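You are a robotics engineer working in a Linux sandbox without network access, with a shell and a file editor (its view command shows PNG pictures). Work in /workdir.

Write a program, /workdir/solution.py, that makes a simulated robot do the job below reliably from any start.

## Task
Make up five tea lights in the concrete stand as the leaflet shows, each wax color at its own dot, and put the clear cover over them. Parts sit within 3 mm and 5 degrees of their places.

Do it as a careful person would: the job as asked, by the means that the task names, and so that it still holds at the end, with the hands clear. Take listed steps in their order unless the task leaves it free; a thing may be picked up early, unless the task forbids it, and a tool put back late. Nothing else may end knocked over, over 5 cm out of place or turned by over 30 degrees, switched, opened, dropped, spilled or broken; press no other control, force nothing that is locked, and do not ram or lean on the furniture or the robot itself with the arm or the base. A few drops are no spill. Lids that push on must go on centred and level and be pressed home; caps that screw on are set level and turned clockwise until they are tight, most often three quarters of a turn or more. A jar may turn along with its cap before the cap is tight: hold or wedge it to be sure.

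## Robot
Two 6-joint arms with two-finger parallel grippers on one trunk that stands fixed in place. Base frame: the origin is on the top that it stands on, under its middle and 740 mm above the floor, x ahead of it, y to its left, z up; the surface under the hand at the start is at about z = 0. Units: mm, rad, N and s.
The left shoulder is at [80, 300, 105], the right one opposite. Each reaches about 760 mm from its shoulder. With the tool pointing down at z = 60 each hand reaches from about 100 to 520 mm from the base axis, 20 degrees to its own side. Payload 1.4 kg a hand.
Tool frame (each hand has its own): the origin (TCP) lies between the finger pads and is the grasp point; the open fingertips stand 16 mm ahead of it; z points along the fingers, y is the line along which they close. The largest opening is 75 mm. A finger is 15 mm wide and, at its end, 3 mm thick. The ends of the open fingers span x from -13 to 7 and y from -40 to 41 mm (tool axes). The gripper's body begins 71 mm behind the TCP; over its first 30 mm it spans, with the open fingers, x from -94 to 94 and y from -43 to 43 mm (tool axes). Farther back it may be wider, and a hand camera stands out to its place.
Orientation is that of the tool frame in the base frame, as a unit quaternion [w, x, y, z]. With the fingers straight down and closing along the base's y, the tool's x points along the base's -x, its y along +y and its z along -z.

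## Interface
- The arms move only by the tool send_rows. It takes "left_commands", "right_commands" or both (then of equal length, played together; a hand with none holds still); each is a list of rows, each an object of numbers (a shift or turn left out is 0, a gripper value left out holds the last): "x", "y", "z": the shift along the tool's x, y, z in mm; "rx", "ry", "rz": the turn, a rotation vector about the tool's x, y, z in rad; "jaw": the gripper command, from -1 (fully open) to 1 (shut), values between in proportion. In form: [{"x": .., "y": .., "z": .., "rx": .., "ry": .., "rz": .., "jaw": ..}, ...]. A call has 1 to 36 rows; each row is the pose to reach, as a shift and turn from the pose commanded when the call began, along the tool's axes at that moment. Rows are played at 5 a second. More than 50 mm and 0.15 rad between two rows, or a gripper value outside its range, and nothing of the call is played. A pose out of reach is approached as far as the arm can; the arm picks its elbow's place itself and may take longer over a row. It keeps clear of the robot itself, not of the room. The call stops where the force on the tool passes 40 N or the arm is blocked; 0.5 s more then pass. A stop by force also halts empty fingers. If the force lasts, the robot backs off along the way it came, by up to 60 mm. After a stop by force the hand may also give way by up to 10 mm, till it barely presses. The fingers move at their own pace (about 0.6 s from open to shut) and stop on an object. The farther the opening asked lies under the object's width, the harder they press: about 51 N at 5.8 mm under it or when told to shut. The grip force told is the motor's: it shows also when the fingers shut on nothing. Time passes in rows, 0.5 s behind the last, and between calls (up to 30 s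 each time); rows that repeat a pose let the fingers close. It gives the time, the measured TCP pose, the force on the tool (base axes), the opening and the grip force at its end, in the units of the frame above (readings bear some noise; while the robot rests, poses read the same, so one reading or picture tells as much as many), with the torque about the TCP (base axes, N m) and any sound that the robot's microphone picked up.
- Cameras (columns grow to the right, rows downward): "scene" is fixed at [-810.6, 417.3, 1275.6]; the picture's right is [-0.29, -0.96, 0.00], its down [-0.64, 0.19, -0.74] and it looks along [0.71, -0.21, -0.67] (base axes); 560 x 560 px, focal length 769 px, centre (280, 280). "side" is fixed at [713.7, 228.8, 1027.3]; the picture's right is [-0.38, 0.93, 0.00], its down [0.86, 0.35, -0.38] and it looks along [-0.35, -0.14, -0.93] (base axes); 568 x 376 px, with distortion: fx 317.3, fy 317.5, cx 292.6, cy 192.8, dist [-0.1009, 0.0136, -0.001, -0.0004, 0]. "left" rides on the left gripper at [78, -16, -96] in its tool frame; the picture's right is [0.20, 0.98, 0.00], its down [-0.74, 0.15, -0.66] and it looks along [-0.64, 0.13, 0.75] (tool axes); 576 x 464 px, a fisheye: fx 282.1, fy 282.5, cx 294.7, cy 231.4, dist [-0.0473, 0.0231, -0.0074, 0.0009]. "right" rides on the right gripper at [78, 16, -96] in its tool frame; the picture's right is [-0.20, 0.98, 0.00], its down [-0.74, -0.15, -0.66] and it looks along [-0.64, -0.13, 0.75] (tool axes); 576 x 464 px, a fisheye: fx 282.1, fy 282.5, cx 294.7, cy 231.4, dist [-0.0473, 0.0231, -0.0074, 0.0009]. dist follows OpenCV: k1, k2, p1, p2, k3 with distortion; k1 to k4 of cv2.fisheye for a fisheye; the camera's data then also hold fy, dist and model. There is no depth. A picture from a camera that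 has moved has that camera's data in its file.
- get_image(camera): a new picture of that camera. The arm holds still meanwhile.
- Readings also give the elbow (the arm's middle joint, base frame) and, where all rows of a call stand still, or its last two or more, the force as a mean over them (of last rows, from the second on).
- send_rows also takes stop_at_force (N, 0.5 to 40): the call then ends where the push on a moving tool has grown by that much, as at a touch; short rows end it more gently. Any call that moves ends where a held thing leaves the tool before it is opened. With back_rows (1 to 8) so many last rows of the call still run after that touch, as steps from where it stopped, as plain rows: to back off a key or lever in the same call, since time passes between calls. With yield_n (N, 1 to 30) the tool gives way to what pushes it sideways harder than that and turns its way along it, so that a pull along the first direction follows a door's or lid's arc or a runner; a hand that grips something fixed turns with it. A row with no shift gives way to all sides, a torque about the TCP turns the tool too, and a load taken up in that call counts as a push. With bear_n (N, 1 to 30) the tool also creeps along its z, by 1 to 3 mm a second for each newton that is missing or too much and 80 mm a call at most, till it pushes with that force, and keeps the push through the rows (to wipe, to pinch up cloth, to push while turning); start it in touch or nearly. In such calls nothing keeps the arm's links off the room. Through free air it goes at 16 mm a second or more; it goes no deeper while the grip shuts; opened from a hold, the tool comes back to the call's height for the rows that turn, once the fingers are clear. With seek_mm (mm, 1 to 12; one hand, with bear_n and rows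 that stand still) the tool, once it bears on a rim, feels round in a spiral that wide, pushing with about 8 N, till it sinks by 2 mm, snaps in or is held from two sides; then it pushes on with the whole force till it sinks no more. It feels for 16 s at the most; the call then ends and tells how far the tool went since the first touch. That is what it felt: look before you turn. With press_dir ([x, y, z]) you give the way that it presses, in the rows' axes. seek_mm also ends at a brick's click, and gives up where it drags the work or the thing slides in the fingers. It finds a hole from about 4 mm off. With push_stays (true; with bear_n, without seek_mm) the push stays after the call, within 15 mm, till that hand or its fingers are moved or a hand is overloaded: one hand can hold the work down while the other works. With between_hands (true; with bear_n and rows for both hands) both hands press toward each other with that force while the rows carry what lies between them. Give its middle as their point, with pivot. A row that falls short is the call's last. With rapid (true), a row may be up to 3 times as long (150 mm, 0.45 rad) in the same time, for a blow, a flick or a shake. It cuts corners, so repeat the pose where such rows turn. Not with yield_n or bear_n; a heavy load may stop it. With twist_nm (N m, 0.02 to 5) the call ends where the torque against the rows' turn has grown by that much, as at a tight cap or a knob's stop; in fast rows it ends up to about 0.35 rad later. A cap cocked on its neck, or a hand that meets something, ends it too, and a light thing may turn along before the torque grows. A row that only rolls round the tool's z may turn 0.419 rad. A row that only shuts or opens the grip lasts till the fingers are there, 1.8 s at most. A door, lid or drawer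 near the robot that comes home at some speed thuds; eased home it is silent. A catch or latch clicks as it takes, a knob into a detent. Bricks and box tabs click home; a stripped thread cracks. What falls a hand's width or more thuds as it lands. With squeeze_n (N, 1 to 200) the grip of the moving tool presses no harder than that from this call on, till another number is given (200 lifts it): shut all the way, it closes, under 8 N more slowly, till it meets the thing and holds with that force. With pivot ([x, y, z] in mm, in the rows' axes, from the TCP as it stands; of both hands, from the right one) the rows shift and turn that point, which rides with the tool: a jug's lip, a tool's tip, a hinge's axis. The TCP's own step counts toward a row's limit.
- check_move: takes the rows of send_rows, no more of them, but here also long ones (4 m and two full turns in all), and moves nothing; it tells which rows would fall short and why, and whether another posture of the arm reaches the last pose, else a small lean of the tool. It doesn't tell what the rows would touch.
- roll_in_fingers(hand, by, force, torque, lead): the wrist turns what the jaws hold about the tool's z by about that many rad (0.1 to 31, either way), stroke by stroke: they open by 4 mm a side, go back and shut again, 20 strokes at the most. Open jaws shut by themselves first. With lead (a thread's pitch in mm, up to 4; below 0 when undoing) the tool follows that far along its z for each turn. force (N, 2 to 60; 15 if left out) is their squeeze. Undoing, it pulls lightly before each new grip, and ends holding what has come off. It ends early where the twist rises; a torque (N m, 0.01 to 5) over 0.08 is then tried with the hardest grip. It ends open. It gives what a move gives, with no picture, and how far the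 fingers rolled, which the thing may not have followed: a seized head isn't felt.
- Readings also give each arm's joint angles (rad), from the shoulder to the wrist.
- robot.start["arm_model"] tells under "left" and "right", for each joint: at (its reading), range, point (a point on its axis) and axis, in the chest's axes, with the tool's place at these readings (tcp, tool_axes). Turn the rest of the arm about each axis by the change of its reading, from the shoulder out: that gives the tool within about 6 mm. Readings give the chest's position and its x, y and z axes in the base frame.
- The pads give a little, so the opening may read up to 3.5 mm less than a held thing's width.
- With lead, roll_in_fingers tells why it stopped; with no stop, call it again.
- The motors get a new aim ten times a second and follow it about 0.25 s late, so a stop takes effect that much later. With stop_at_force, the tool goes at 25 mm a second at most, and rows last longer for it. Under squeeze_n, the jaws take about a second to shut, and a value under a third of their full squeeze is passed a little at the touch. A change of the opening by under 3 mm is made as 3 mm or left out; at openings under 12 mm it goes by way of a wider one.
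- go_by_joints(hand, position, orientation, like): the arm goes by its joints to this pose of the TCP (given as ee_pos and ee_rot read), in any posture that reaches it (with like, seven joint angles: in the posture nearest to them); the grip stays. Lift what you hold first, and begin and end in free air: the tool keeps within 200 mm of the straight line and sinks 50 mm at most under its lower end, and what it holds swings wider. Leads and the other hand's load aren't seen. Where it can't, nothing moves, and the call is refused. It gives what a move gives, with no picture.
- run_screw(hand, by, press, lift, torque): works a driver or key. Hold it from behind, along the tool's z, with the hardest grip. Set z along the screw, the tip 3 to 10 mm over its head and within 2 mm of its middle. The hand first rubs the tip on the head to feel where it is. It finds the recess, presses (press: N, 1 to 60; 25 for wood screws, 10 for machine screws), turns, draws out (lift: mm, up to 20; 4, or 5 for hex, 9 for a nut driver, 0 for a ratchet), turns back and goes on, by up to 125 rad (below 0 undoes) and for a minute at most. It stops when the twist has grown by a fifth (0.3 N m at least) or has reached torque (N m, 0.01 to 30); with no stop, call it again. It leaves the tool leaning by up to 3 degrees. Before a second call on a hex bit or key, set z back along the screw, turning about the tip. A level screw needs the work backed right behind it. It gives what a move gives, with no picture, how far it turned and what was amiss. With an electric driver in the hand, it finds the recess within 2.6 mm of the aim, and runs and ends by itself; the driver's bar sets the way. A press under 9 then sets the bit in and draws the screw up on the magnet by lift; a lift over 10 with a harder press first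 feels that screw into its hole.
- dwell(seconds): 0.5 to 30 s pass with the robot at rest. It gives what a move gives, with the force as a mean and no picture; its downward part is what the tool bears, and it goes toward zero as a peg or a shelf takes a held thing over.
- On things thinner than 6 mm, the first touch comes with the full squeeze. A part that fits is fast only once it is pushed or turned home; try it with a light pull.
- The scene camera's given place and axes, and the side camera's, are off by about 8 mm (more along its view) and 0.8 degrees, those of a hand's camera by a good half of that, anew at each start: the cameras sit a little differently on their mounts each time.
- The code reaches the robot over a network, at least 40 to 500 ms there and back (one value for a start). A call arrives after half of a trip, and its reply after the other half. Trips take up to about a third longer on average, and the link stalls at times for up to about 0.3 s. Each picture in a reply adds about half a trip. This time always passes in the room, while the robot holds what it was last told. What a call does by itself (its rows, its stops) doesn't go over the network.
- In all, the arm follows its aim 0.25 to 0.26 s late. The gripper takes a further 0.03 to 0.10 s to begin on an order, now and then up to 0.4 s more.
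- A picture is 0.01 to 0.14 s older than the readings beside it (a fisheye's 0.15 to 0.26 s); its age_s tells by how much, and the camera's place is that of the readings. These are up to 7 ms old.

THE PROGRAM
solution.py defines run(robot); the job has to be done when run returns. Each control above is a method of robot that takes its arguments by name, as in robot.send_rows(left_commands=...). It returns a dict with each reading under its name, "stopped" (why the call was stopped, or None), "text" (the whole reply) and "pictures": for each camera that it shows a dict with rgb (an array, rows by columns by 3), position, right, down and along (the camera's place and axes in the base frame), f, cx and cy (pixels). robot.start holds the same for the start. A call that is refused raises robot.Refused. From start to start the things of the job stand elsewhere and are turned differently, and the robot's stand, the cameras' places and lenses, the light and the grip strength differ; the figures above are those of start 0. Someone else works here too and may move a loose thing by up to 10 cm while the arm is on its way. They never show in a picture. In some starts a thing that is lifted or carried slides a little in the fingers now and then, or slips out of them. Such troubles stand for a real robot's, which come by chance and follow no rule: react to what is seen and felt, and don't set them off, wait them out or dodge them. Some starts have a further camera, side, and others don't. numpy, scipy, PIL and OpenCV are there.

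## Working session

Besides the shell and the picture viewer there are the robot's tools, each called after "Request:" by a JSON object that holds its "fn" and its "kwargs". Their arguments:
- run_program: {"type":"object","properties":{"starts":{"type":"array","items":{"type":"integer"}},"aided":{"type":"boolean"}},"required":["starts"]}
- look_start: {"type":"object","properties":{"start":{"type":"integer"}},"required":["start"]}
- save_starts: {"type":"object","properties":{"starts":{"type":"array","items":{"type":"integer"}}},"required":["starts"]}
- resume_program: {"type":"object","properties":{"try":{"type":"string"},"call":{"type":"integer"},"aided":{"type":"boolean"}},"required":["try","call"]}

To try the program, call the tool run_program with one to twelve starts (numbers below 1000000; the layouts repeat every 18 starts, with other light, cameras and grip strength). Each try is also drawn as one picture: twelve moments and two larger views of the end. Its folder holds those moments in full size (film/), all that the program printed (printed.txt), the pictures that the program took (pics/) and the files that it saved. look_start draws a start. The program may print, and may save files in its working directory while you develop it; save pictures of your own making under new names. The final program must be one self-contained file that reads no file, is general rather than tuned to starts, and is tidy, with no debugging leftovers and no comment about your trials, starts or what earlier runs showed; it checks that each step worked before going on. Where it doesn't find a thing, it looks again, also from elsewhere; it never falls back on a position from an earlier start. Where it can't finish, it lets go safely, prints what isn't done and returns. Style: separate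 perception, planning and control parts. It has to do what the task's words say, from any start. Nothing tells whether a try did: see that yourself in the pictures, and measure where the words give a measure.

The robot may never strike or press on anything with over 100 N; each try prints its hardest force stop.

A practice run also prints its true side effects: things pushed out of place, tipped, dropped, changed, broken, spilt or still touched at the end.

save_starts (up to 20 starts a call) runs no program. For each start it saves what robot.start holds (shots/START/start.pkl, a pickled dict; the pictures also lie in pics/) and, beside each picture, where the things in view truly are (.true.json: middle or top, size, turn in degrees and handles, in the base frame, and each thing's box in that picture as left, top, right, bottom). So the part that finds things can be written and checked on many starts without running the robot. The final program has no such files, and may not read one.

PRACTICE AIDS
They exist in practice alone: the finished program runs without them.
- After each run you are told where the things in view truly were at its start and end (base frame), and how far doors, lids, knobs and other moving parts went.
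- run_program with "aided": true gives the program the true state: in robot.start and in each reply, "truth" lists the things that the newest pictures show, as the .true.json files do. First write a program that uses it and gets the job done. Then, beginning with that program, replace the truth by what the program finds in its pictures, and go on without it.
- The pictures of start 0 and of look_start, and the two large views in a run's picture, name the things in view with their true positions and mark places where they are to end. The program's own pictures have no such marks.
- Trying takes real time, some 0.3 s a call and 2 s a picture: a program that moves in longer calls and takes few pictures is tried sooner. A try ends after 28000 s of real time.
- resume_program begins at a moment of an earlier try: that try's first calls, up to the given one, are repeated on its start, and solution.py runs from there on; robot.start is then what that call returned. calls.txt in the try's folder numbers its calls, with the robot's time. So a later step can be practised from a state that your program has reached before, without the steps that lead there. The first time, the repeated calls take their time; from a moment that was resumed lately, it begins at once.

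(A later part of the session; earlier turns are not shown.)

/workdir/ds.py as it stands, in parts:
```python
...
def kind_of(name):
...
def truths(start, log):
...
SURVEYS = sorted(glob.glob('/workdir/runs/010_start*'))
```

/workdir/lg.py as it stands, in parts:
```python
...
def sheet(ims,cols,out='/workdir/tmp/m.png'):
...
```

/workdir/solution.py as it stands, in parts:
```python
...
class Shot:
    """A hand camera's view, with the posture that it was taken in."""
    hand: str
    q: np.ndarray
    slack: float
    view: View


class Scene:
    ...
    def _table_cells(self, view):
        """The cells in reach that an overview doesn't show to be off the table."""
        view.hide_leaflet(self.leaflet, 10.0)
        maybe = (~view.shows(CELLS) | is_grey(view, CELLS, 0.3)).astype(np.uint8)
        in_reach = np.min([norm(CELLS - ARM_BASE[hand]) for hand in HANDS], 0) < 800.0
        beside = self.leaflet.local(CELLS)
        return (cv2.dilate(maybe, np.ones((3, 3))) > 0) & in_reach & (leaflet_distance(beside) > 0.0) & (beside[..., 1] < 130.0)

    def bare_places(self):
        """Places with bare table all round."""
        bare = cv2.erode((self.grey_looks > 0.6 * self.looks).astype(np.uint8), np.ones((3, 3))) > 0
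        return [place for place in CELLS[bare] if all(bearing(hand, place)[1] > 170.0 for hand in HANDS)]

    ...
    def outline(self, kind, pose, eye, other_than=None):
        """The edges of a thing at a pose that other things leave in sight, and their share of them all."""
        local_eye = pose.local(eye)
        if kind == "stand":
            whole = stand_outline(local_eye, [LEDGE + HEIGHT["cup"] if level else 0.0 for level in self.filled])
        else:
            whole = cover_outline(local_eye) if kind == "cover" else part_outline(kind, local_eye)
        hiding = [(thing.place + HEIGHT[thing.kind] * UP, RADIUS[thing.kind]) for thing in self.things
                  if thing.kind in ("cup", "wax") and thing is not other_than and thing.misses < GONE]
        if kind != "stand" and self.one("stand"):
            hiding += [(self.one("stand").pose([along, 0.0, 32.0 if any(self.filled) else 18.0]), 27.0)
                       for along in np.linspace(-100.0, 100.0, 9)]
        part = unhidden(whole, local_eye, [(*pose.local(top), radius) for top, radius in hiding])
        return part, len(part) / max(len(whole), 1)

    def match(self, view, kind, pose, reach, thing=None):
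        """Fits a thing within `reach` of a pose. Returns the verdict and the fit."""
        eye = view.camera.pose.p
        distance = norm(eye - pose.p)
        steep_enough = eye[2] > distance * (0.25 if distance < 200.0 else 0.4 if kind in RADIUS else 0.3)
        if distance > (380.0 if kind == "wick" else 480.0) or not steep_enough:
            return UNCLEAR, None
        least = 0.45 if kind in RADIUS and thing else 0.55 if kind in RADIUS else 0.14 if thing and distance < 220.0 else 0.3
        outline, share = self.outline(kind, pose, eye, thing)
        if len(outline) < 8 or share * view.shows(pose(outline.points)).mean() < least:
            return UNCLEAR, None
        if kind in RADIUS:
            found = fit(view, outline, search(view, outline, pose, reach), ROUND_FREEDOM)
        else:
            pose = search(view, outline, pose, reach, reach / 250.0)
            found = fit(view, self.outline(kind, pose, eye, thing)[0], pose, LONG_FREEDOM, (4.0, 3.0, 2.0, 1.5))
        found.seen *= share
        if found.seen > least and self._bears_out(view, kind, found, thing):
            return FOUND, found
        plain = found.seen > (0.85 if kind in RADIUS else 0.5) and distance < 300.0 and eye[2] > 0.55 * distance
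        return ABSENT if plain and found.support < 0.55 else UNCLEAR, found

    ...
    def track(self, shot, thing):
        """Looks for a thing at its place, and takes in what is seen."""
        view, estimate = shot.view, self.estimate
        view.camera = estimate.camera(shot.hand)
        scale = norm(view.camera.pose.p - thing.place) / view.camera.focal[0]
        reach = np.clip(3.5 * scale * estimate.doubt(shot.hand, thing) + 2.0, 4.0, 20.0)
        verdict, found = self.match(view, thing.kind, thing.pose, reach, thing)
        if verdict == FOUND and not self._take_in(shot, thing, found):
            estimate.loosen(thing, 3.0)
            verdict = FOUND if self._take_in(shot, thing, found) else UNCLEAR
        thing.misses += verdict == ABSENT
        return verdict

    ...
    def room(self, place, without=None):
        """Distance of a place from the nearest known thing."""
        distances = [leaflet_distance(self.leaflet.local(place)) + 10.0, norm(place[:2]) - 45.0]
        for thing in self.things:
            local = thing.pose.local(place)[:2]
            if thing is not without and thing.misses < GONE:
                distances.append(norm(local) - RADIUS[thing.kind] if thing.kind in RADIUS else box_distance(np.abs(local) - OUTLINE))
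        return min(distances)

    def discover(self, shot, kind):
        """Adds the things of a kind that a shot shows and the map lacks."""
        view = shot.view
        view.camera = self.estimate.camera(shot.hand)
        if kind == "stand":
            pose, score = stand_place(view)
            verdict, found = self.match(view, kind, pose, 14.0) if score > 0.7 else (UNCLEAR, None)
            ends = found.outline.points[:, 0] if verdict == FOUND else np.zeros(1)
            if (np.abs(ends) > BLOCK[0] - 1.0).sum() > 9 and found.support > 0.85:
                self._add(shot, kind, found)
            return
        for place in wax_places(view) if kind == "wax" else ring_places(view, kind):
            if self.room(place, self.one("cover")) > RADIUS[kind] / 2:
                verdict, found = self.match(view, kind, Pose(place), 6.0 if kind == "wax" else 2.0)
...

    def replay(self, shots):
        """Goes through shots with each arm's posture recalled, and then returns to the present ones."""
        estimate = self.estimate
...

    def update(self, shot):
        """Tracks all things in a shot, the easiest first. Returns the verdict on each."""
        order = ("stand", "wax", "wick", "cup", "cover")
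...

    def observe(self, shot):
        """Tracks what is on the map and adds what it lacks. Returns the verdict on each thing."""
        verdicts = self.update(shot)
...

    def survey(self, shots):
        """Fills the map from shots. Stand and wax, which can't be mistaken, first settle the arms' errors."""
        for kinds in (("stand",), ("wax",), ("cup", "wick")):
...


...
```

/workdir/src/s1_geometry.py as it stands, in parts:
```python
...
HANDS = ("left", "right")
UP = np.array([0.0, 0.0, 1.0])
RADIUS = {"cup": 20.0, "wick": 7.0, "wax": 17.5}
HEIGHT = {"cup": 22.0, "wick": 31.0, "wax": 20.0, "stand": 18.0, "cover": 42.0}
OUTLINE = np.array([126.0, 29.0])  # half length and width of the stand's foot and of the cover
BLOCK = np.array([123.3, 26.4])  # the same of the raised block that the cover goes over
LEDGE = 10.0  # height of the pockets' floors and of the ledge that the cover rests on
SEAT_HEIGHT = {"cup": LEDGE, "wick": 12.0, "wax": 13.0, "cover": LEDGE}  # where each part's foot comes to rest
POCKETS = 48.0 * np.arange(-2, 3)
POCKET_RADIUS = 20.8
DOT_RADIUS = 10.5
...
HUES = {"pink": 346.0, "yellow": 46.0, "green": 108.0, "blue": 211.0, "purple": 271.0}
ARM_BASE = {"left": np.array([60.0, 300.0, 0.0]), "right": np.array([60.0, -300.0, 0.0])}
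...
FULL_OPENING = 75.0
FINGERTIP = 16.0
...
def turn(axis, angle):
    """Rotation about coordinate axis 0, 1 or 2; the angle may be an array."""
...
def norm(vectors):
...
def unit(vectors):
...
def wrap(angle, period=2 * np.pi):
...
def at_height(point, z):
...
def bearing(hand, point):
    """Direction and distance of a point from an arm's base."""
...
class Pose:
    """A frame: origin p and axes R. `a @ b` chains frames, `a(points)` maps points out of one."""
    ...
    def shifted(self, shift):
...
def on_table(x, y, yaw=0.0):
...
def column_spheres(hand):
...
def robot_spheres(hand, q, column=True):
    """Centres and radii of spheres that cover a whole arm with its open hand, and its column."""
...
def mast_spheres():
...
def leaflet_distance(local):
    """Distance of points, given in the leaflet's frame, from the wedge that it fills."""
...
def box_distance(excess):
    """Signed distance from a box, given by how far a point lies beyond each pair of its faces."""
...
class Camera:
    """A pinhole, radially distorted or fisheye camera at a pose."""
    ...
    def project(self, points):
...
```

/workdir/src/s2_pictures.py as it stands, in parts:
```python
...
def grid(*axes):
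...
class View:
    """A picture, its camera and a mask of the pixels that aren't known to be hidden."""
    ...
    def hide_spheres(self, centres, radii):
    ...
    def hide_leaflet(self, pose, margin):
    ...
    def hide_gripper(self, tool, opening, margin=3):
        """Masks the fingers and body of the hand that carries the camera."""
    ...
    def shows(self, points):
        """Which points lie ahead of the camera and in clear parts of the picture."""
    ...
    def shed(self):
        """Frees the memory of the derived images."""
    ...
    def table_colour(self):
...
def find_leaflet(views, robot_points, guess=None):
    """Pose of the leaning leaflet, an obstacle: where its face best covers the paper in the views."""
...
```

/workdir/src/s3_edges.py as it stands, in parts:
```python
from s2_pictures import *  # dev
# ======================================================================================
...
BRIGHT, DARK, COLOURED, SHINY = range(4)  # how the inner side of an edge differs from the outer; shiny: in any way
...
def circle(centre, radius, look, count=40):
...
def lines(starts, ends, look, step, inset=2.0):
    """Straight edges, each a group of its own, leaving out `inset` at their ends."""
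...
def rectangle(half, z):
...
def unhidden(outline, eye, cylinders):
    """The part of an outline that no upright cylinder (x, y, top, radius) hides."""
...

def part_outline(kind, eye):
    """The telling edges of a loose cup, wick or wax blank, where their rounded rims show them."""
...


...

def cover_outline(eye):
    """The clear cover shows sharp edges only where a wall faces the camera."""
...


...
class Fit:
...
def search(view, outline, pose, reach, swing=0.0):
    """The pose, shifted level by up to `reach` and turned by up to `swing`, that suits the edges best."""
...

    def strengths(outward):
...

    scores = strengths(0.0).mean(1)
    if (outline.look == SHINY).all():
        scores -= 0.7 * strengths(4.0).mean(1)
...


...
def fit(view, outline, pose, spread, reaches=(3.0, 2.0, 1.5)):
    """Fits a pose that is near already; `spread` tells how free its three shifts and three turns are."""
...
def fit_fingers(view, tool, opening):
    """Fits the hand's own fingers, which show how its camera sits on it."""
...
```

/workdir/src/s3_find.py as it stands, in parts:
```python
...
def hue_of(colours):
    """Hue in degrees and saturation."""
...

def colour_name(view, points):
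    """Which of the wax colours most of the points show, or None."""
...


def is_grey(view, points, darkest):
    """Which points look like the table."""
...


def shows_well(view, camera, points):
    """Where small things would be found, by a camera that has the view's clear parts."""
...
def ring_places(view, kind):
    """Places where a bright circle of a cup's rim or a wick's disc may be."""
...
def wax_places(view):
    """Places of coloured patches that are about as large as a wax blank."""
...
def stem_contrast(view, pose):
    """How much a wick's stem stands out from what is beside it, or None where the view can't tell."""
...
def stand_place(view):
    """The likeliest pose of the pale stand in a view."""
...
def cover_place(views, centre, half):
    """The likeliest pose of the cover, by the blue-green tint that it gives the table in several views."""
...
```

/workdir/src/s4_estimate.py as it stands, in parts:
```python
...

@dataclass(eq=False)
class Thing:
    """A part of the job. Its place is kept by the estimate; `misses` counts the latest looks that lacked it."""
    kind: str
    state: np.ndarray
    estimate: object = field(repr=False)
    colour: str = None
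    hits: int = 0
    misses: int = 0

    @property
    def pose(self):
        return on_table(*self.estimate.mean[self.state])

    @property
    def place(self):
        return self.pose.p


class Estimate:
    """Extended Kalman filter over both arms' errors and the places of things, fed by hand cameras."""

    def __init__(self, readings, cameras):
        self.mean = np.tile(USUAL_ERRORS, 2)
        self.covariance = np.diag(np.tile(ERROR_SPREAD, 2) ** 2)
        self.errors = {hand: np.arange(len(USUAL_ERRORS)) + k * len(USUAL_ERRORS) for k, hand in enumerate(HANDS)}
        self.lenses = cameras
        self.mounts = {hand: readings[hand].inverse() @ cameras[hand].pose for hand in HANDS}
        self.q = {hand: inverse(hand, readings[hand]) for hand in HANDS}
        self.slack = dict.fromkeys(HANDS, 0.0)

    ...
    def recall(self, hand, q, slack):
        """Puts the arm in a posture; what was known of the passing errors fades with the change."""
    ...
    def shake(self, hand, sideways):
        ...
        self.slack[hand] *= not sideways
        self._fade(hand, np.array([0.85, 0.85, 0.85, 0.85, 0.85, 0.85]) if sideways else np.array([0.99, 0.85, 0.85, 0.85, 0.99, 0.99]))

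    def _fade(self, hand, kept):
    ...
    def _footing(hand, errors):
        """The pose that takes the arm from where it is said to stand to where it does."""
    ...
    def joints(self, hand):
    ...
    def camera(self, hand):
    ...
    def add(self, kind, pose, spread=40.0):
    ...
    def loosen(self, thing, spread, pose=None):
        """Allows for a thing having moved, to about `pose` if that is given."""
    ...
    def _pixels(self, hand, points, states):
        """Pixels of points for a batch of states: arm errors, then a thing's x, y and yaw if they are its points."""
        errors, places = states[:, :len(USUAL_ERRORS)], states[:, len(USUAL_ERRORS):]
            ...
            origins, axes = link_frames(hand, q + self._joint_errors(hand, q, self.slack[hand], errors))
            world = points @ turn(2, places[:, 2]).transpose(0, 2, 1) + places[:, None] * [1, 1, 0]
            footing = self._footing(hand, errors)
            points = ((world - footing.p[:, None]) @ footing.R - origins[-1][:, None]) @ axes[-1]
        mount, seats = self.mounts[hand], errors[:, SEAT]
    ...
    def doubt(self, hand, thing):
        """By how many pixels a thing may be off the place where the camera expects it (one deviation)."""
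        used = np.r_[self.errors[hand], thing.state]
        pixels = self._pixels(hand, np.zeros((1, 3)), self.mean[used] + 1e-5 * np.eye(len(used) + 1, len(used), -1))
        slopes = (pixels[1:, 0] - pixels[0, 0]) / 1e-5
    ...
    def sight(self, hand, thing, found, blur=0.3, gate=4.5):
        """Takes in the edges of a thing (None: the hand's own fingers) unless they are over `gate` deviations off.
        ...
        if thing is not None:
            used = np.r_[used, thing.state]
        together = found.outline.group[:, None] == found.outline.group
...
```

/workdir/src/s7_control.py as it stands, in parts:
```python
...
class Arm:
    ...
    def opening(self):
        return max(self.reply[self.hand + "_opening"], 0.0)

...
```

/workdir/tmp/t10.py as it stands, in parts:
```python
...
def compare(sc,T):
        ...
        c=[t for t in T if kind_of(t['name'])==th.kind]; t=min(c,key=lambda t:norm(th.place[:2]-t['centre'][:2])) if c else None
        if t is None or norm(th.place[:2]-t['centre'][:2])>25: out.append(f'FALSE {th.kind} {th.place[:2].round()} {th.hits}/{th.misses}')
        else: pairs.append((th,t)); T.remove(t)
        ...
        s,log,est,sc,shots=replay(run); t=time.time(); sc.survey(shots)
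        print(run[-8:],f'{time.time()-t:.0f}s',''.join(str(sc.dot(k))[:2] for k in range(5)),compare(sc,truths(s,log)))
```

```bash
cd /workdir && python3 - <<'E'
import re
def sub(f,a,b,n=1):
    s=open(f).read(); assert s.count(a)>=1,(f,a); open(f,'w').write(s.replace(a,b) if n==0 else s.replace(a,b,n))
f='src/s4_estimate.py'
s=open(f).read()
a=s.index('@dataclass(eq=False)'); b=s.index('class Estimate:')
s=s[:a]+'''@dataclass(eq=False)
class Thing:
    """A part of the job. Its x, y and yaw are kept by the estimate, counted from the stand if it sits in that."""
    kind: str
    state: np.ndarray
    estimate: object = field(repr=False)
    stand: object = None
    votes: np.ndarray = field(default_factory=lambda: np.zeros(len(HUES)))  # for each wax colour
    hits: int = 0
    misses: int = 0  # how many of the latest looks lacked it

    @property
    def states(self):
        return np.r_[self.state, self.stand.state] if self.stand else self.state

    @property
    def lift(self):
        return SEAT_HEIGHT[self.kind] * UP if self.stand else 0.0 * UP

    @property
    def pose(self):
        own = on_table(*self.estimate.mean[self.state]).shifted(self.lift)
        return self.stand.pose @ own if self.stand else own

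    @property
    def place(self):
        return self.pose.p


'''+s[b:]
open(f,'w').write(s)
sub(f,'''        self._fade(hand, np.array([0.85, 0.85, 0.85, 0.85, 0.85, 0.85]) if sideways else np.array([0.99, 0.85, 0.85, 0.85, 0.99, 0.99]))''',
'''        self._fade(hand, np.full(6, 0.85) if sideways else np.array([0.99, 0.85, 0.85, 0.85, 0.99, 0.99]))''')
sub(f,'''        """Pixels of points for a batch of states: arm errors, then a thing's x, y and yaw if they are its points."""''',
'''        """Pixels of points for a batch of states: the arm's errors, then the thing's states if they are its points."""''')
sub(f,'''            world = points @ turn(2, places[:, 2]).transpose(0, 2, 1) + places[:, None] * [1, 1, 0]
            footing = self._footing(hand, errors)
            points = ((world - footing.p[:, None]) @ footing.R - origins[-1][:, None]) @ axes[-1]''',
'''            for place in np.split(places, places.shape[1] // 3, 1):
                points = points @ turn(2, place[:, 2]).transpose(0, 2, 1) + place[:, None] * [1, 1, 0]
            footing = self._footing(hand, errors)
            points = ((points - footing.p[:, None]) @ footing.R - origins[-1][:, None]) @ axes[-1]''')
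sub(f,'''        used = np.r_[self.errors[hand], thing.state]
        pixels = self._pixels(hand, np.zeros((1, 3)), self''','''        used = np.r_[self.errors[hand], thing.states]
        pixels = self._pixels(hand, thing.lift[None], self''')
sub(f,'''            used = np.r_[used, thing.state]''','''            used, points = np.r_[used, thing.states], points + thing.lift''')

f='src/s3_edges.py'
s=open(f).read()
a=s.index('def part_outline'); b=s.index('def cover_outline')
s=s[:a]+'''def part_outline(kind, eye, seated=False):
    """The telling edges of a cup, wick or wax blank, where their rounded rims show them."""
    if kind == "cup":
        return circle(21.5 * UP, 20.5, SHINY)
    if kind == "wick":
        return unhidden(circle(0.6 * UP, 7.1, BRIGHT, 24), eye, [(0.0, 0.0, HEIGHT[kind], 2.0)])
    upper, lower = circle(18.8 * UP, 17.95, COLOURED), circle(UP, 17.7, COLOURED)
    facing = unit(lower.points[:, :2]) @ eye[:2] - RADIUS[kind]
    if seated:
        return upper[facing < 0.0]
    return upper[facing < 0.0] + lower[facing > 0.0] + circle(19.35 * UP, 2.0, DARK, 12)


def stand_outline(eye, filled):
    """The stand's edges, and those of its pockets, of which some may be `filled`."""
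    block, ledge, foot = rectangle(BLOCK, HEIGHT["stand"]), rectangle(OUTLINE - 0.3, LEDGE - 0.3), rectangle(OUTLINE, 0.3)
    outline = circle(UP, 0.0, BRIGHT, 0)
    for k in range(4):
        outward = unit(np.cross(block[k] - block[k - 1], UP))
        lean = (eye - block[k]) @ outward / (eye[2] - block[k, 2])
        step = 3.0 if k % 2 == 0 else 4.5
        if lean < 0.05:
            rim = block if lean < -0.3 else ledge
            outline += lines([rim[k - 1]], [rim[k]], BRIGHT, step)
        elif lean > 0.2:
            outline += lines([block[k - 1]], [block[k]], BRIGHT, step) + lines([foot[k - 1]], [foot[k]], SHINY, 2 * step)
    for along, level in zip(POCKETS, filled):
        outline += circle([along, 0.0, HEIGHT["stand"] - 1.0], POCKET_RADIUS, DARK, 24)
        if not level:
            dot = circle([along, 0.0, LEDGE], DOT_RADIUS, COLOURED, 20)
            at_rim = dot.points + (eye - dot.points) * (HEIGHT["stand"] - LEDGE) / (eye[2] - LEDGE)
            outline += dot[norm(at_rim[:, :2] - [along, 0.0]) < POCKET_RADIUS - 2.5]
    cups = [(along, 0.0, LEDGE + HEIGHT["cup"], RADIUS["cup"] + 0.7) for along, level in zip(POCKETS, filled) if level]
    return unhidden(outline, eye, cups)


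'''+s[b:]
open(f,'w').write(s)
sub(f,'''    scores = strengths(0.0).mean(1)
''','''    scores = strengths(0.0).mean(1) - 0.06 * (steps[:, :2] ** 2).sum(1) / reach**2
''')

f='src/s3_find.py'
s=open(f).read()
a=s.index('def colour_name'); b=s.index('def is_grey')
s=s[:a]+'''def colour_votes(view, centre, radius):
    """How much a level ring looks like each wax colour, and whether it plainly has one of them.

    Shade shifts the hues, so it counts little.
    """
    points = circle(centre, radius, BRIGHT, 16).points
    points = points[view.shows(points)]
    if len(points) < 4:
        return np.zeros(len(HUES)), False
    colours = view.colours(view.camera.project(points), view.balanced)
    hue, saturation = hue_of(colours)
    likeness = (saturation[:, None] > 0.17) * np.exp(-(wrap(hue[:, None] - list(HUES.values()), 360.0) / 25.0) ** 2)
    light = np.minimum(colours.max(-1) / (2.0 * view.table_colour.mean()), 1.0)
    return light**2 @ likeness / 16, (likeness > 0.45).mean(0).max() > 0.7


'''+s[b:]
open(f,'w').write(s)
E
cat > src/s5_scene.py <<'E'
from s4_estimate import *  # dev
# ======================================================================================
# Perception, part 5: the map of the table
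# ======================================================================================

LAYERS = ("cup", "wick", "wax")  # what goes into each pocket, in this order
FOUND, ABSENT, UNCLEAR = "found", "absent", "unclear"
GONE = 2  # so many looks in a row must lack a thing
ROUND_FREEDOM = [5.0, 5.0, 2.0, 0.004, 0.004, 0.001]
LONG_FREEDOM = [5.0, 5.0, 5.0, 0.03, 0.03, 0.05]
CELLS = grid(np.arange(-100.0, 860.0, 25.0), np.arange(-700.0, 760.0, 25.0), [0.0])[:, :, 0]


@dataclass
class Shot:
    """A hand camera's view, with the posture that it was taken in."""
    hand: str
    q: np.ndarray
    slack: float
    view: View


class Scene:
    """What is known of the things on the table, and of the parts in the stand."""

    def __init__(self, start, estimate):
        self.estimate = estimate
        self.things = []
        self.lights = [[] for _ in POCKETS]  # the parts in each pocket, from the bottom up
        self.dots = np.zeros((len(POCKETS), len(HUES)))  # votes for the colour of each pocket's dot
        self.carried = None
        self.open_view, self.busy_view = {}, {}  # what each camera can see, with its hand open or holding a part
        for hand in HANDS:
            picture, tool = start["pictures"][hand], estimate.tool(hand)
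            estimate.sight(hand, None, fit_fingers(View(picture, estimate.camera(hand)), tool, start[hand + "_opening"]))
            self.open_view[hand], self.busy_view[hand] = (View(picture, estimate.camera(hand)) for _ in range(2))
            self.open_view[hand].hide_gripper(estimate.tool(hand), FULL_OPENING)
            self.busy_view[hand].hide_spheres(estimate.tool(hand)([[0.0, 0.0, FINGERTIP]]), [28.0])
            for opening in (0.0, 35.0):
                self.busy_view[hand].hide_gripper(estimate.tool(hand), opening)
        overviews = {name: self._masked(picture, name if name in HANDS else None, FULL_OPENING)
                     for name, picture in start["pictures"].items()}
        self.leaflet = None
        self.place_leaflet(list(overviews.values()))
        self.looks, self.grey_looks = np.zeros(CELLS.shape[:2]), np.zeros(CELLS.shape[:2])
        self.table = self._table_cells(overviews["scene"])

    def _table_cells(self, view):
        """The cells in reach that an overview doesn't show to be off the table."""
        view.hide_leaflet(self.leaflet, 10.0)
        maybe = (~view.shows(CELLS) | is_grey(view, CELLS, 0.3)).astype(np.uint8)
        in_reach = np.min([norm(CELLS - ARM_BASE[hand]) for hand in HANDS], 0) < 800.0
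        beside = self.leaflet.local(CELLS)
        return (cv2.dilate(maybe, np.ones((3, 3))) > 0) & in_reach & (leaflet_distance(beside) > 0.0) & (beside[..., 1] < 130.0)

    def place_leaflet(self, views):
        robot = np.vstack([robot_spheres(hand, self.estimate.joints(hand))[0] for hand in HANDS])
        self.leaflet = find_leaflet(views, robot, self.leaflet)

    def _masked(self, picture, carrier, opening):
        view = View(picture, self.estimate.camera(carrier) if carrier else Camera(picture))
        view.hide_spheres(*mast_spheres())
        for hand in HANDS:
            if hand == carrier:
                view.hide_gripper(self.estimate.tool(hand), opening)
                view.hide_spheres(*column_spheres(hand))
            else:
                centres, radii = robot_spheres(hand, self.estimate.joints(hand))
                view.hide_spheres(centres, radii + 8.0)
        return view

    def shot(self, hand, picture, opening):
        view = self._masked(picture, hand, opening)
        view.hide_leaflet(self.leaflet, 8.0)
        return Shot(hand, self.estimate.q[hand], self.estimate.slack[hand], view)

    # ---- what the map tells

    def of_kind(self, kind):
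        """The things of a kind on the table, save those that are missed at their places."""
        return [thing for thing in self.things if thing.kind == kind and thing.misses < GONE]

    def one(self, kind):
        return next(iter(self.of_kind(kind)), None)

    @property
    def filled(self):
        return [len(parts) for parts in self.lights]

    @property
    def seated(self):
        return [part for parts in self.lights for part in parts]

    def lacking(self, kind):
        """How many more things of a kind there should be on the table."""
        wanted = sum(level <= LAYERS.index(kind) for level in self.filled) if kind in LAYERS else 1
        return wanted - len(self.of_kind(kind)) - (self.carried is not None and self.carried.kind == kind)

    def pocket(self, pocket):
        """Where the next part goes: the middle of the pocket, or of the cup in it."""
        parts = self.lights[pocket]
        return at_height(parts[0].place if parts else self.one("stand").pose([POCKETS[pocket], 0.0, 0.0]), 0.0)

    def pockets_for(self, thing):
        """The pockets that are ready for a part; a wax blank has only the one with its colour."""
        pockets = [pocket for pocket, level in enumerate(self.filled) if level <= LAYERS.index(thing.kind)]
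        if thing.kind == "wax":
            blanks = [thing] + [blank for blank in self.of_kind("wax") if blank is not thing]
            likeness = unit(np.array([blank.votes for blank in blanks])) @ unit(self.dots[pockets]).T
            pockets = [pockets[k] for row, k in zip(*linear_sum_assignment(-likeness)) if row == 0 and likeness[0, k] > 0.3]
        return [pocket for pocket in pockets if self.filled[pocket] == LAYERS.index(thing.kind)]

    def solids(self, without=()):
        """Upright cylinders (x, y, top, radius) and boxes (pose, top) that stand for all but some things."""
        things = [thing for thing in self.things + self.seated if thing not in without]
        cylinders = [(*(thing.place + HEIGHT[thing.kind] * UP), 2.5 if thing.kind == "wick" else RADIUS[thing.kind] + 0.6)
                     for thing in things if thing.kind in RADIUS]
        return np.reshape(cylinders, (-1, 4)), [(thing.pose, HEIGHT[thing.kind]) for thing in things if thing.kind not in RADIUS]

    def room(self, place, without=None):
        """Distance of a place from the nearest known thing."""
        distances = [leaflet_distance(self.leaflet.local(place)) + 10.0, norm(place[:2]) - 45.0]
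        for thing in self.things:
            local = thing.pose.local(place)[:2]
            if thing is not without and thing.misses < GONE:
                distances.append(norm(local) - RADIUS[thing.kind] if thing.kind in RADIUS else box_distance(np.abs(local) - OUTLINE))
        return min(distances)

    def bare_places(self):
        """Places with bare table all round."""
        bare = cv2.erode((self.grey_looks > 0.6 * self.looks).astype(np.uint8), np.ones((3, 3))) > 0
        return [place for place in CELLS[bare] if all(bearing(hand, place)[1] > 170.0 for hand in HANDS)]

    # ---- what the hands change

    def take(self, thing):
        self.things.remove(thing)
        self.carried = thing

    def put(self, place):
        """The carried thing now stands at a place on the table."""
        self.estimate.loosen(self.carried, 3.0, on_table(*place[:2]))
        self.things.append(self.carried)
        self.carried = None

    def seat(self, pocket):
        """The carried part now sits in a pocket."""
        part = self.estimate.add(self.carried.kind, Pose(self.one("stand").pose.local(self.pocket(pocket))), 1.0)
        part.stand, self.carried = self.one("stand"), None
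        self.lights[pocket].append(part)
        self.estimate.loosen(part.stand, 0.3)
        return part

    # ---- what the pictures tell

    def outline(self, kind, pose, eye, thing=None):
        """The edges of a thing at a pose that other things leave in sight, and their share of them all."""
        local_eye, seated = pose.local(eye), thing is not None and thing.stand is not None
        if kind in RADIUS:
            whole = part_outline(kind, local_eye, seated)
        else:
            whole = stand_outline(local_eye, self.filled) if kind == "stand" else cover_outline(local_eye)
        hiding = [(other.place + HEIGHT[other.kind] * UP, RADIUS[other.kind])
                  for other in self.of_kind("cup") + self.of_kind("wax") if other is not thing]
        if kind != "stand" and not seated and self.one("stand"):
            hiding += [(self.one("stand").pose([along, 0.0, 32.0 if self.seated else 18.0]), 27.0)
                       for along in np.linspace(-100.0, 100.0, 9)]
        part = unhidden(whole, local_eye, [(*pose.local(top), radius) for top, radius in hiding])
        return part, len(part) / max(len(whole), 1)

    def match(self, view, kind, pose, reach, thing=None):
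        """Fits a thing within `reach` of a pose. Returns the verdict and the fit."""
        eye = view.camera.pose.p
        distance, height = norm(eye - pose.p), eye[2] - pose.p[2]
        steep_enough = height > distance * (0.25 if distance < 200.0 else 0.4 if kind in RADIUS else 0.3)
        if distance > (240.0 if pose.p[2] else 380.0 if kind == "wick" else 480.0) or not steep_enough:
            return UNCLEAR, None
        least = 0.45 if kind in RADIUS and thing else 0.55 if kind in RADIUS else 0.14 if thing and distance < 220.0 else 0.3
        outline, share = self.outline(kind, pose, eye, thing)
        if len(outline) < 8 or share * view.shows(pose(outline.points)).mean() < least:
            return UNCLEAR, None
        if kind in RADIUS:
            found = fit(view, outline, search(view, outline, pose, reach), ROUND_FREEDOM)
        else:
            pose = search(view, outline, pose, reach, reach / 250.0)
            found = fit(view, self.outline(kind, pose, eye, thing)[0], pose, LONG_FREEDOM, (4.0, 3.0, 2.0, 1.5))
        found.seen *= share
        if found.seen > least and self._bears_out(view, kind, found, thing is not None):
            return FOUND, found
        plain = found.seen > (0.85 if kind in RADIUS else 0.5) and distance < 300.0 and height > 0.55 * distance
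        return ABSENT if plain and found.support < (0.45 if kind in ("cup", "stand") else 0.55) else UNCLEAR, found

    @staticmethod
    def _bears_out(view, kind, found, expected):
        if kind == "wick":
            stem = stem_contrast(view, found.pose)
            return found.support > 0.75 and (stem is None or stem > 0.06)
        if kind in RADIUS and not expected:
            return found.support > 0.7 and colour_votes(view, found.pose(HEIGHT[kind] * UP), 10.0)[1] == (kind == "wax")
        if kind in RADIUS:
            return found.support > (0.55 if kind == "cup" else 0.7)
        return found.support > (0.6 if kind == "stand" else 0.7) and len(found.outline) > (30 if kind == "stand" else 25)

    def track(self, shot, thing):
        """Looks for a thing at its place, and takes in what is seen."""
        view, estimate = shot.view, self.estimate
        view.camera = estimate.camera(shot.hand)
        scale = norm(view.camera.pose.p - thing.place) / view.camera.focal[0]
        reach = np.clip(3.5 * scale * estimate.doubt(shot.hand, thing) + 2.0, 4.0, 20.0)
        verdict, found = self.match(view, thing.kind, thing.pose, reach, thing)
        if verdict == FOUND and not self._take_in(shot, thing, found):
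            verdict = UNCLEAR
            if found.support > 0.75 and found.seen > 0.4 and not thing.stand:
                estimate.loosen(thing, 3.0)
                verdict = FOUND if self._take_in(shot, thing, found) else UNCLEAR
        thing.misses += verdict == ABSENT
        return verdict

    def _take_in(self, shot, thing, found):
        view = shot.view
        if not self.estimate.sight(shot.hand, thing, found, 0.5 if thing.kind in ("cup", "cover") or thing.stand else 0.25):
            return False
        view.camera = self.estimate.camera(shot.hand)
        thing.hits, thing.misses = thing.hits + 1, 0
        if thing.kind == "wax":
            thing.votes += colour_votes(view, thing.place + HEIGHT["wax"] * UP, 10.0)[0]
        for pocket, level in enumerate(self.filled if thing.kind == "stand" else []):
            if not level:
                self.dots[pocket] += colour_votes(view, thing.pose([POCKETS[pocket], 0.0, LEDGE]), 5.0)[0]
        return True

    def _enter(self, kind, pose, spread=40.0):
        """Puts a thing on the map. It is taken for the nearest one of its kind that is missed, if there is one."""
        missed = [thing for thing in self.things if thing.kind == kind and thing.misses >= GONE]
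        if not missed:
            self.things.append(self.estimate.add(kind, pose, spread))
            return self.things[-1]
        thing = min(missed, key=lambda thing: norm(thing.place - pose.p))
        self.estimate.loosen(thing, spread, pose)
        thing.votes, thing.misses = 0.0 * thing.votes, 0
        return thing

    def discover(self, shot, kind):
        """Adds the things of a kind that a shot shows and the map lacks."""
        view = shot.view
        view.camera = self.estimate.camera(shot.hand)
        if kind == "stand":
            pose, score = stand_place(view)
            for old in [thing for thing in self.things if thing.kind == kind]:
                pose = on_table(*pose.p[:2], old.pose.yaw + wrap(pose.yaw - old.pose.yaw, np.pi))
            verdict, found = self.match(view, kind, pose, 14.0) if score > (0.5 if self.seated else 0.7) else (UNCLEAR, None)
            ends = found.outline.points[:, 0] if verdict == FOUND else np.zeros(1)
            if (np.abs(ends) > BLOCK[0] - 1.0).sum() > 9 and found.support > 0.78:
                self._take_in(shot, self._enter(kind, found.pose), found)
            return
        for place in wax_places(view) if kind == "wax" else ring_places(view, kind):
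            if self.room(place, self.one("cover")) > RADIUS[kind] / 2:
                verdict, found = self.match(view, kind, Pose(place), 6.0 if kind == "wax" else 2.0)
                if verdict == FOUND:
                    self._take_in(shot, self._enter(kind, found.pose), found)

    def replay(self, shots):
        """Goes through shots with each arm's posture recalled, and then returns to the present ones."""
        estimate = self.estimate
        present = {hand: (estimate.q[hand], estimate.slack[hand]) for hand in HANDS}
        for shot in shots:
            estimate.recall(shot.hand, shot.q, shot.slack)
            yield shot
            shot.view.shed()
        for hand in HANDS:
            estimate.recall(hand, *present[hand])

    def update(self, shot):
        """Tracks all things in a shot, the easiest first. Returns the verdict on each."""
        order = ("stand", "wax", "wick", "cup", "cover")
        verdicts = {thing: self.track(shot, thing) for thing in sorted(self.things, key=lambda thing: order.index(thing.kind))}
        if self.one("stand"):
            verdicts.update({part: self.track(shot, part) for part in self.seated if part.kind != "wick"})
        return verdicts

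    def observe(self, shot):
        """Tracks what is on the map and adds what it lacks. Returns the verdict on each thing."""
        verdicts = self.update(shot)
        for kind in ("stand", *LAYERS):
            if self.lacking(kind) > 0 and (kind == "stand" or self.one("stand")):
                self.discover(shot, kind)
        return verdicts

    def survey(self, shots):
        """Fills the map from shots. Stand and wax, which can't be mistaken, first settle the arms' errors."""
        for kinds in (("stand",), ("wax",), ("cup", "wick")):
            kinds = [kind for kind in kinds if self.lacking(kind) > 0]
            for shot in self.replay(shots if kinds else []):
                self.update(shot)
                for kind in kinds:
                    if kind != "stand" or self.lacking(kind):
                        self.discover(shot, kind)
        if self.lacking("cover"):
            pose, score = cover_place([shot.view for shot in shots], np.array([380.0, 80.0, 0.0]), 520.0)
            if score > 0.3:
                self._enter("cover", pose, 6.0)
        tally = Counter()
        for shot in self.replay(shots):
            for thing, verdict in self.update(shot).items():
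                tally[thing] += (verdict == FOUND) - (verdict == ABSENT)
            shown = shows_well(shot.view, shot.view.camera, CELLS)
            self.looks += shown
            self.grey_looks += shown & is_grey(shot.view, CELLS, 0.55)
        self.things = [thing for thing in self.things if tally[thing] >= 0 or thing.kind == "stand"]
        for kind in LAYERS:
            for thing in sorted(self.of_kind(kind), key=lambda thing: thing.hits)[:max(-self.lacking(kind), 0)]:
                self.things.remove(thing)
E
sed -i "s/''.join(str(sc.dot(k))\[:2\] for k in range(5))/''.join(list(HUES)[k][:2] for k in sc.dots.argmax(1)),''.join(list(HUES)[t.votes.argmax()][:2] for t in sc.of_kind('wax'))/" tmp/t10.py; cd tmp && time python3 t10.py 2>&1 | cut -c1-330
```

```text
0_start0 13s publgryepi piblpuyegr st51/0:0.5(0.5) wa27/0:0.3 wa36/0:0.6 wa18/0:0.7 wa9/0:0.2 wa33/0:0.4 cu16/0:1.4 wi14/0:0.4 wi14/0:0.7 wi12/0:0.2 cu17/0:0.8 wi8/0:0.7 cu13/0:0.6 cu6/0:0.8 wi2/0:0.8 co6/0:0.3(0.5) | shift [ 4. -7.] -0.8 MISSED tea light cup [781.0, -65.0, 11.0]
_start11 11s piyegrblpu yegrpupibl st45/0:0.3(0.2) wa27/0:0.4 wa12/0:0.9 wa12/0:0.9 wa17/0:0.8 wa24/0:0.7 wi10/0:1.0 cu19/0:0.6 cu23/0:0.6 wi6/0:1.1 wi10/0:1.1 cu15/0:0.4 wi5/0:0.7 co6/0:7.3(-0.9) | shift [5. 2.] 0.4 MISSED tea light cup [759.0, 96.0, 11.0]; MISSED tea light cup [766.0, -20.0, 11.0]; MISSED tea light wick [693.0
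_start16 15s publgryepi grpipublye st51/0:0.6(-0.3) wa12/0:0.4 wa27/0:0.4 wa21/0:0.3 wa30/0:0.2 wa21/0:0.3 cu18/0:0.1 cu16/0:0.5 wi8/0:0.1 cu10/0:0.8 cu14/0:0.4 cu16/0:0.6 wi14/0:0.1 wi14/0:0.7 wi16/0:0.5 wi10/0:0.2 | shift [ 9. -3.] -0.1 FALSE cover [444.  80.] 12/0
_start17 9s publgryepi pigrblpuye st36/0:0.5(-0.2) wa9/0:0.3 wa15/0:0.5 wa19/0:0.2 wa12/0:0.3 wa21/0:0.2 cu12/0:0.7 wi8/0:0.5 wi10/0:0.4 cu11/0:0.5 wi8/0:0.8 cu9/0:1.0 cu10/0:1.3 cu5/0:1.6 wi2/0:0.2 co7/0:0.4(-0.4) | shift [ 5. -2.] -0.2 MISSED tea light wick [13.0, 153.0, 16.0]
_start22 11s publgryepi blgrpuyepi st38/0:0.2(0.1) wa24/0:0.3 wa21/0:0.4 wa21/0:0.5 wa18/0:0.9 wa27/0:0.3 cu16/0:0.9 wi10/0:1.1 cu16/0:0.6 wi10/0:0.1 wi8/0:0.9 wi10/0:0.7 cu11/0:0.2 cu10/0:0.8 cu6/0:0.8 wi8/0:0.6 co9/0:1.0(0.1) | shift [ 7. -2.] -0.1 
0_start3 14s publgryepi pigrblpuye st35/0:0.4(0.3) wa42/0:0.3 wa24/0:0.2 wa15/0:0.5 wa24/0:0.6 wa33/0:0.6 cu7/0:0.2 cu12/0:0.5 cu15/0:0.4 wi12/0:0.1 wi8/0:0.5 wi16/0:0.4 wi14/0:0.8 wi20/0:0.3 cu8/0:1.1 co7/0:0.6(0.3) | shift [-4.  1.] 0.1 FALSE cup [693. 690.] 5/0; MISSED tea light cup [249.0, 660.0, 11.0]
_start31 13s publgryepi yeblpigrpu st43/0:0.2(0.0) wa24/0:0.4 wa15/0:0.6 wa36/0:0.6 wa21/0:0.1 wa27/0:0.8 cu6/0:0.5 cu16/0:0.4 cu16/0:0.6 wi12/0:0.3 wi10/0:0.5 wi16/0:0.2 cu17/0:0.1 wi10/0:0.2 wi14/0:0.4 cu12/0:0.6 co16/0:0.8(0.3) | shift [ 9. -6.] -0.5 
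0_start5 9s piyegrblpu piyegrblpu st42/0:0.3(-0.4) wa21/0:0.5 wa15/0:0.8 wa12/0:0.6 wa12/0:0.5 wa15/0:0.2 cu14/0:0.7 cu16/0:0.9 cu18/0:0.2 wi18/0:0.4 cu12/0:0.5 wi4/0:0.5 wi10/0:0.1 wi14/0:0.5 wi6/0:0.4 cu11/0:0.2 co9/0:0.6(-0.1) | shift [ 5. -2.] -0.8 
real	1m50.020s
user	2m21.256s
sys	0m1.628s
```

```bash
cd /workdir/tmp && cat > t11.py <<'E'
from t10 import *
from lg import sheet
run=[r for r in SURVEYS if r.endswith('start3')][0]
s,log,est,sc,shots=replay(run); 
import s5_scene
sc.survey(shots)
print([(t['name'],t['centre']) for t in truths(s,log) if not kind_of(t['name'])])
ims=[]
for P in ([693,690,22.],[249,660,22.]):
  for sh in shots:
    v=sh.view; p=np.array(P)
    if v.shows(p[None])[0] and norm(p-v.camera.pose.p)<480:
        q=v.camera.project(p).astype(int); im=cv2.copyMakeBorder(v.raw[...,::-1],50,50,50,50,0)[q[1]:q[1]+100,q[0]:q[0]+100]; im=cv2.resize(im,None,fx=2.5,fy=2.5,interpolation=cv2.INTER_CUBIC)
        vd,f=sc.match(v,'cup',Pose(p*[1,1,0]),6.)
        cv2.putText(im,f"{norm(p-v.camera.pose.p):.0f} {vd} {f and round(f.support,2)}",(3,14),0,.5,(0,255,255)); ims.append(im)
sheet(ims[:14],7)
E
python3 t11.py
```

```text
[('leaflet', [666.0, 217.0, 133.0])]
```

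View /workdir/tmp/m.png

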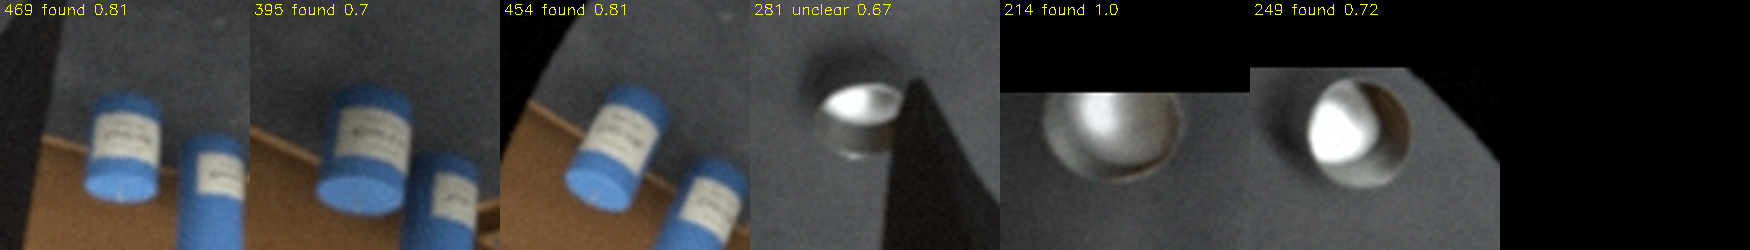

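```bash
cd /workdir && python3 - <<'E'
def sub(f,a,b,n=1):
    s=open(f).read(); assert s.count(a)>=1,(f,a); open(f,'w').write(s.replace(a,b) if n==0 else s.replace(a,b,n))
f='src/s4_estimate.py'
sub(f,"    hits: int = 0\n","    hits: float = 0.0  # how well it has been seen; a look from 200 mm counts one\n")
f='src/s5_scene.py'
sub(f,"thing.hits, thing.misses = thing.hits + 1, 0","thing.hits += found.support * (200.0 / norm(view.camera.pose.p - thing.place)) ** 2\n        thing.misses = 0")
sub(f,"            if self.room(place, self.one(\"cover\")) > RADIUS[kind] / 2:",
"            near = norm(place - view.camera.pose.p) < 400.0 and self.table[norm(CELLS - place) < 30.0].any()\n            if near and self.room(place, self.one(\"cover\")) > RADIUS[kind] / 2:")
sub(f,"thing.votes, thing.misses = 0.0 * thing.votes, 0","thing.votes, thing.hits, thing.misses = 0.0 * thing.votes, 0.0, 0")
E
sed -i "s/{th.hits}/{th.hits:.0f}/g" tmp/t10.py; cd tmp && time python3 t10.py 2>&1 | sed 's/tea light//g' | cut -c1-330 | awk '{print $1,$2; for(i=5;i<=NF;i++) if ($i ~ /^(cu|co|st)/ || f) {printf "%s ",$i; } else if ($i=="|") f=1; f=0; print ""}'
```

```text
0_start0 11s
st18/0:0.6(0.5) cu4/0:1.4 cu5/0:0.8 cu3/0:0.7 cu1/0:0.9 co3/0:0.3(0.5) shift [ 3. -7.] -0.9 MISSED cup [781.0, -65.0, 11.0] 
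_start11 11s
st19/0:0.3(0.2) cu9/0:0.6 cu8/0:0.6 cu4/0:0.3 co2/0:7.3(-0.9) shift [5. 2.] 0.4 MISSED cup [759.0, 96.0, 11.0]; MISSED cup [766.0, -20.0, 11.0]; MISSED wick [693.0, -103.0, 16.0] 
_start16 15s
st21/0:0.6(-0.3) cu7/0:0.2 cu6/0:0.6 cu5/0:0.8 cu7/0:0.4 cu7/0:0.5 shift [ 9. -3.] -0.1 FALSE cover [444. 80.] 4/0 
_start17 9s
st14/0:0.5(-0.2) cu4/0:0.7 cu4/0:0.5 cu3/0:1.0 cu3/0:1.3 cu1/0:1.6 co3/0:0.4(-0.4) shift [ 5. -2.] -0.2 MISSED wick [13.0, 153.0, 16.0] 
_start22 12s
st17/0:0.2(0.1) cu6/0:0.9 cu7/0:0.6 cu3/0:0.7 cu3/0:0.1 cu1/0:0.6 co3/0:1.0(0.1) shift [ 8. -2.] -0.1 
0_start3 14s
st16/0:0.3(0.3) cu2/0:0.2 cu5/0:0.6 cu7/0:0.4 cu3/0:0.9 cu3/0:0.5 co2/0:0.6(0.3) shift [-4. 1.] 0.1 
_start31 14s
st17/0:0.2(0.0) cu2/0:0.5 cu7/0:0.4 cu7/0:0.6 cu8/0:0.1 cu5/0:0.6 co6/0:0.8(0.3) shift [ 9. -6.] -0.5 
0_start5 9s
st20/0:0.3(-0.4) cu5/0:0.7 cu6/0:0.9 cu6/0:0.2 cu4/0:0.7 cu3/0:0.1 co4/0:0.6(-0.1) shift [ 5. -2.] -0.8 
real	1m49.611s
user	2m20.842s
sys	0m1.673s
```

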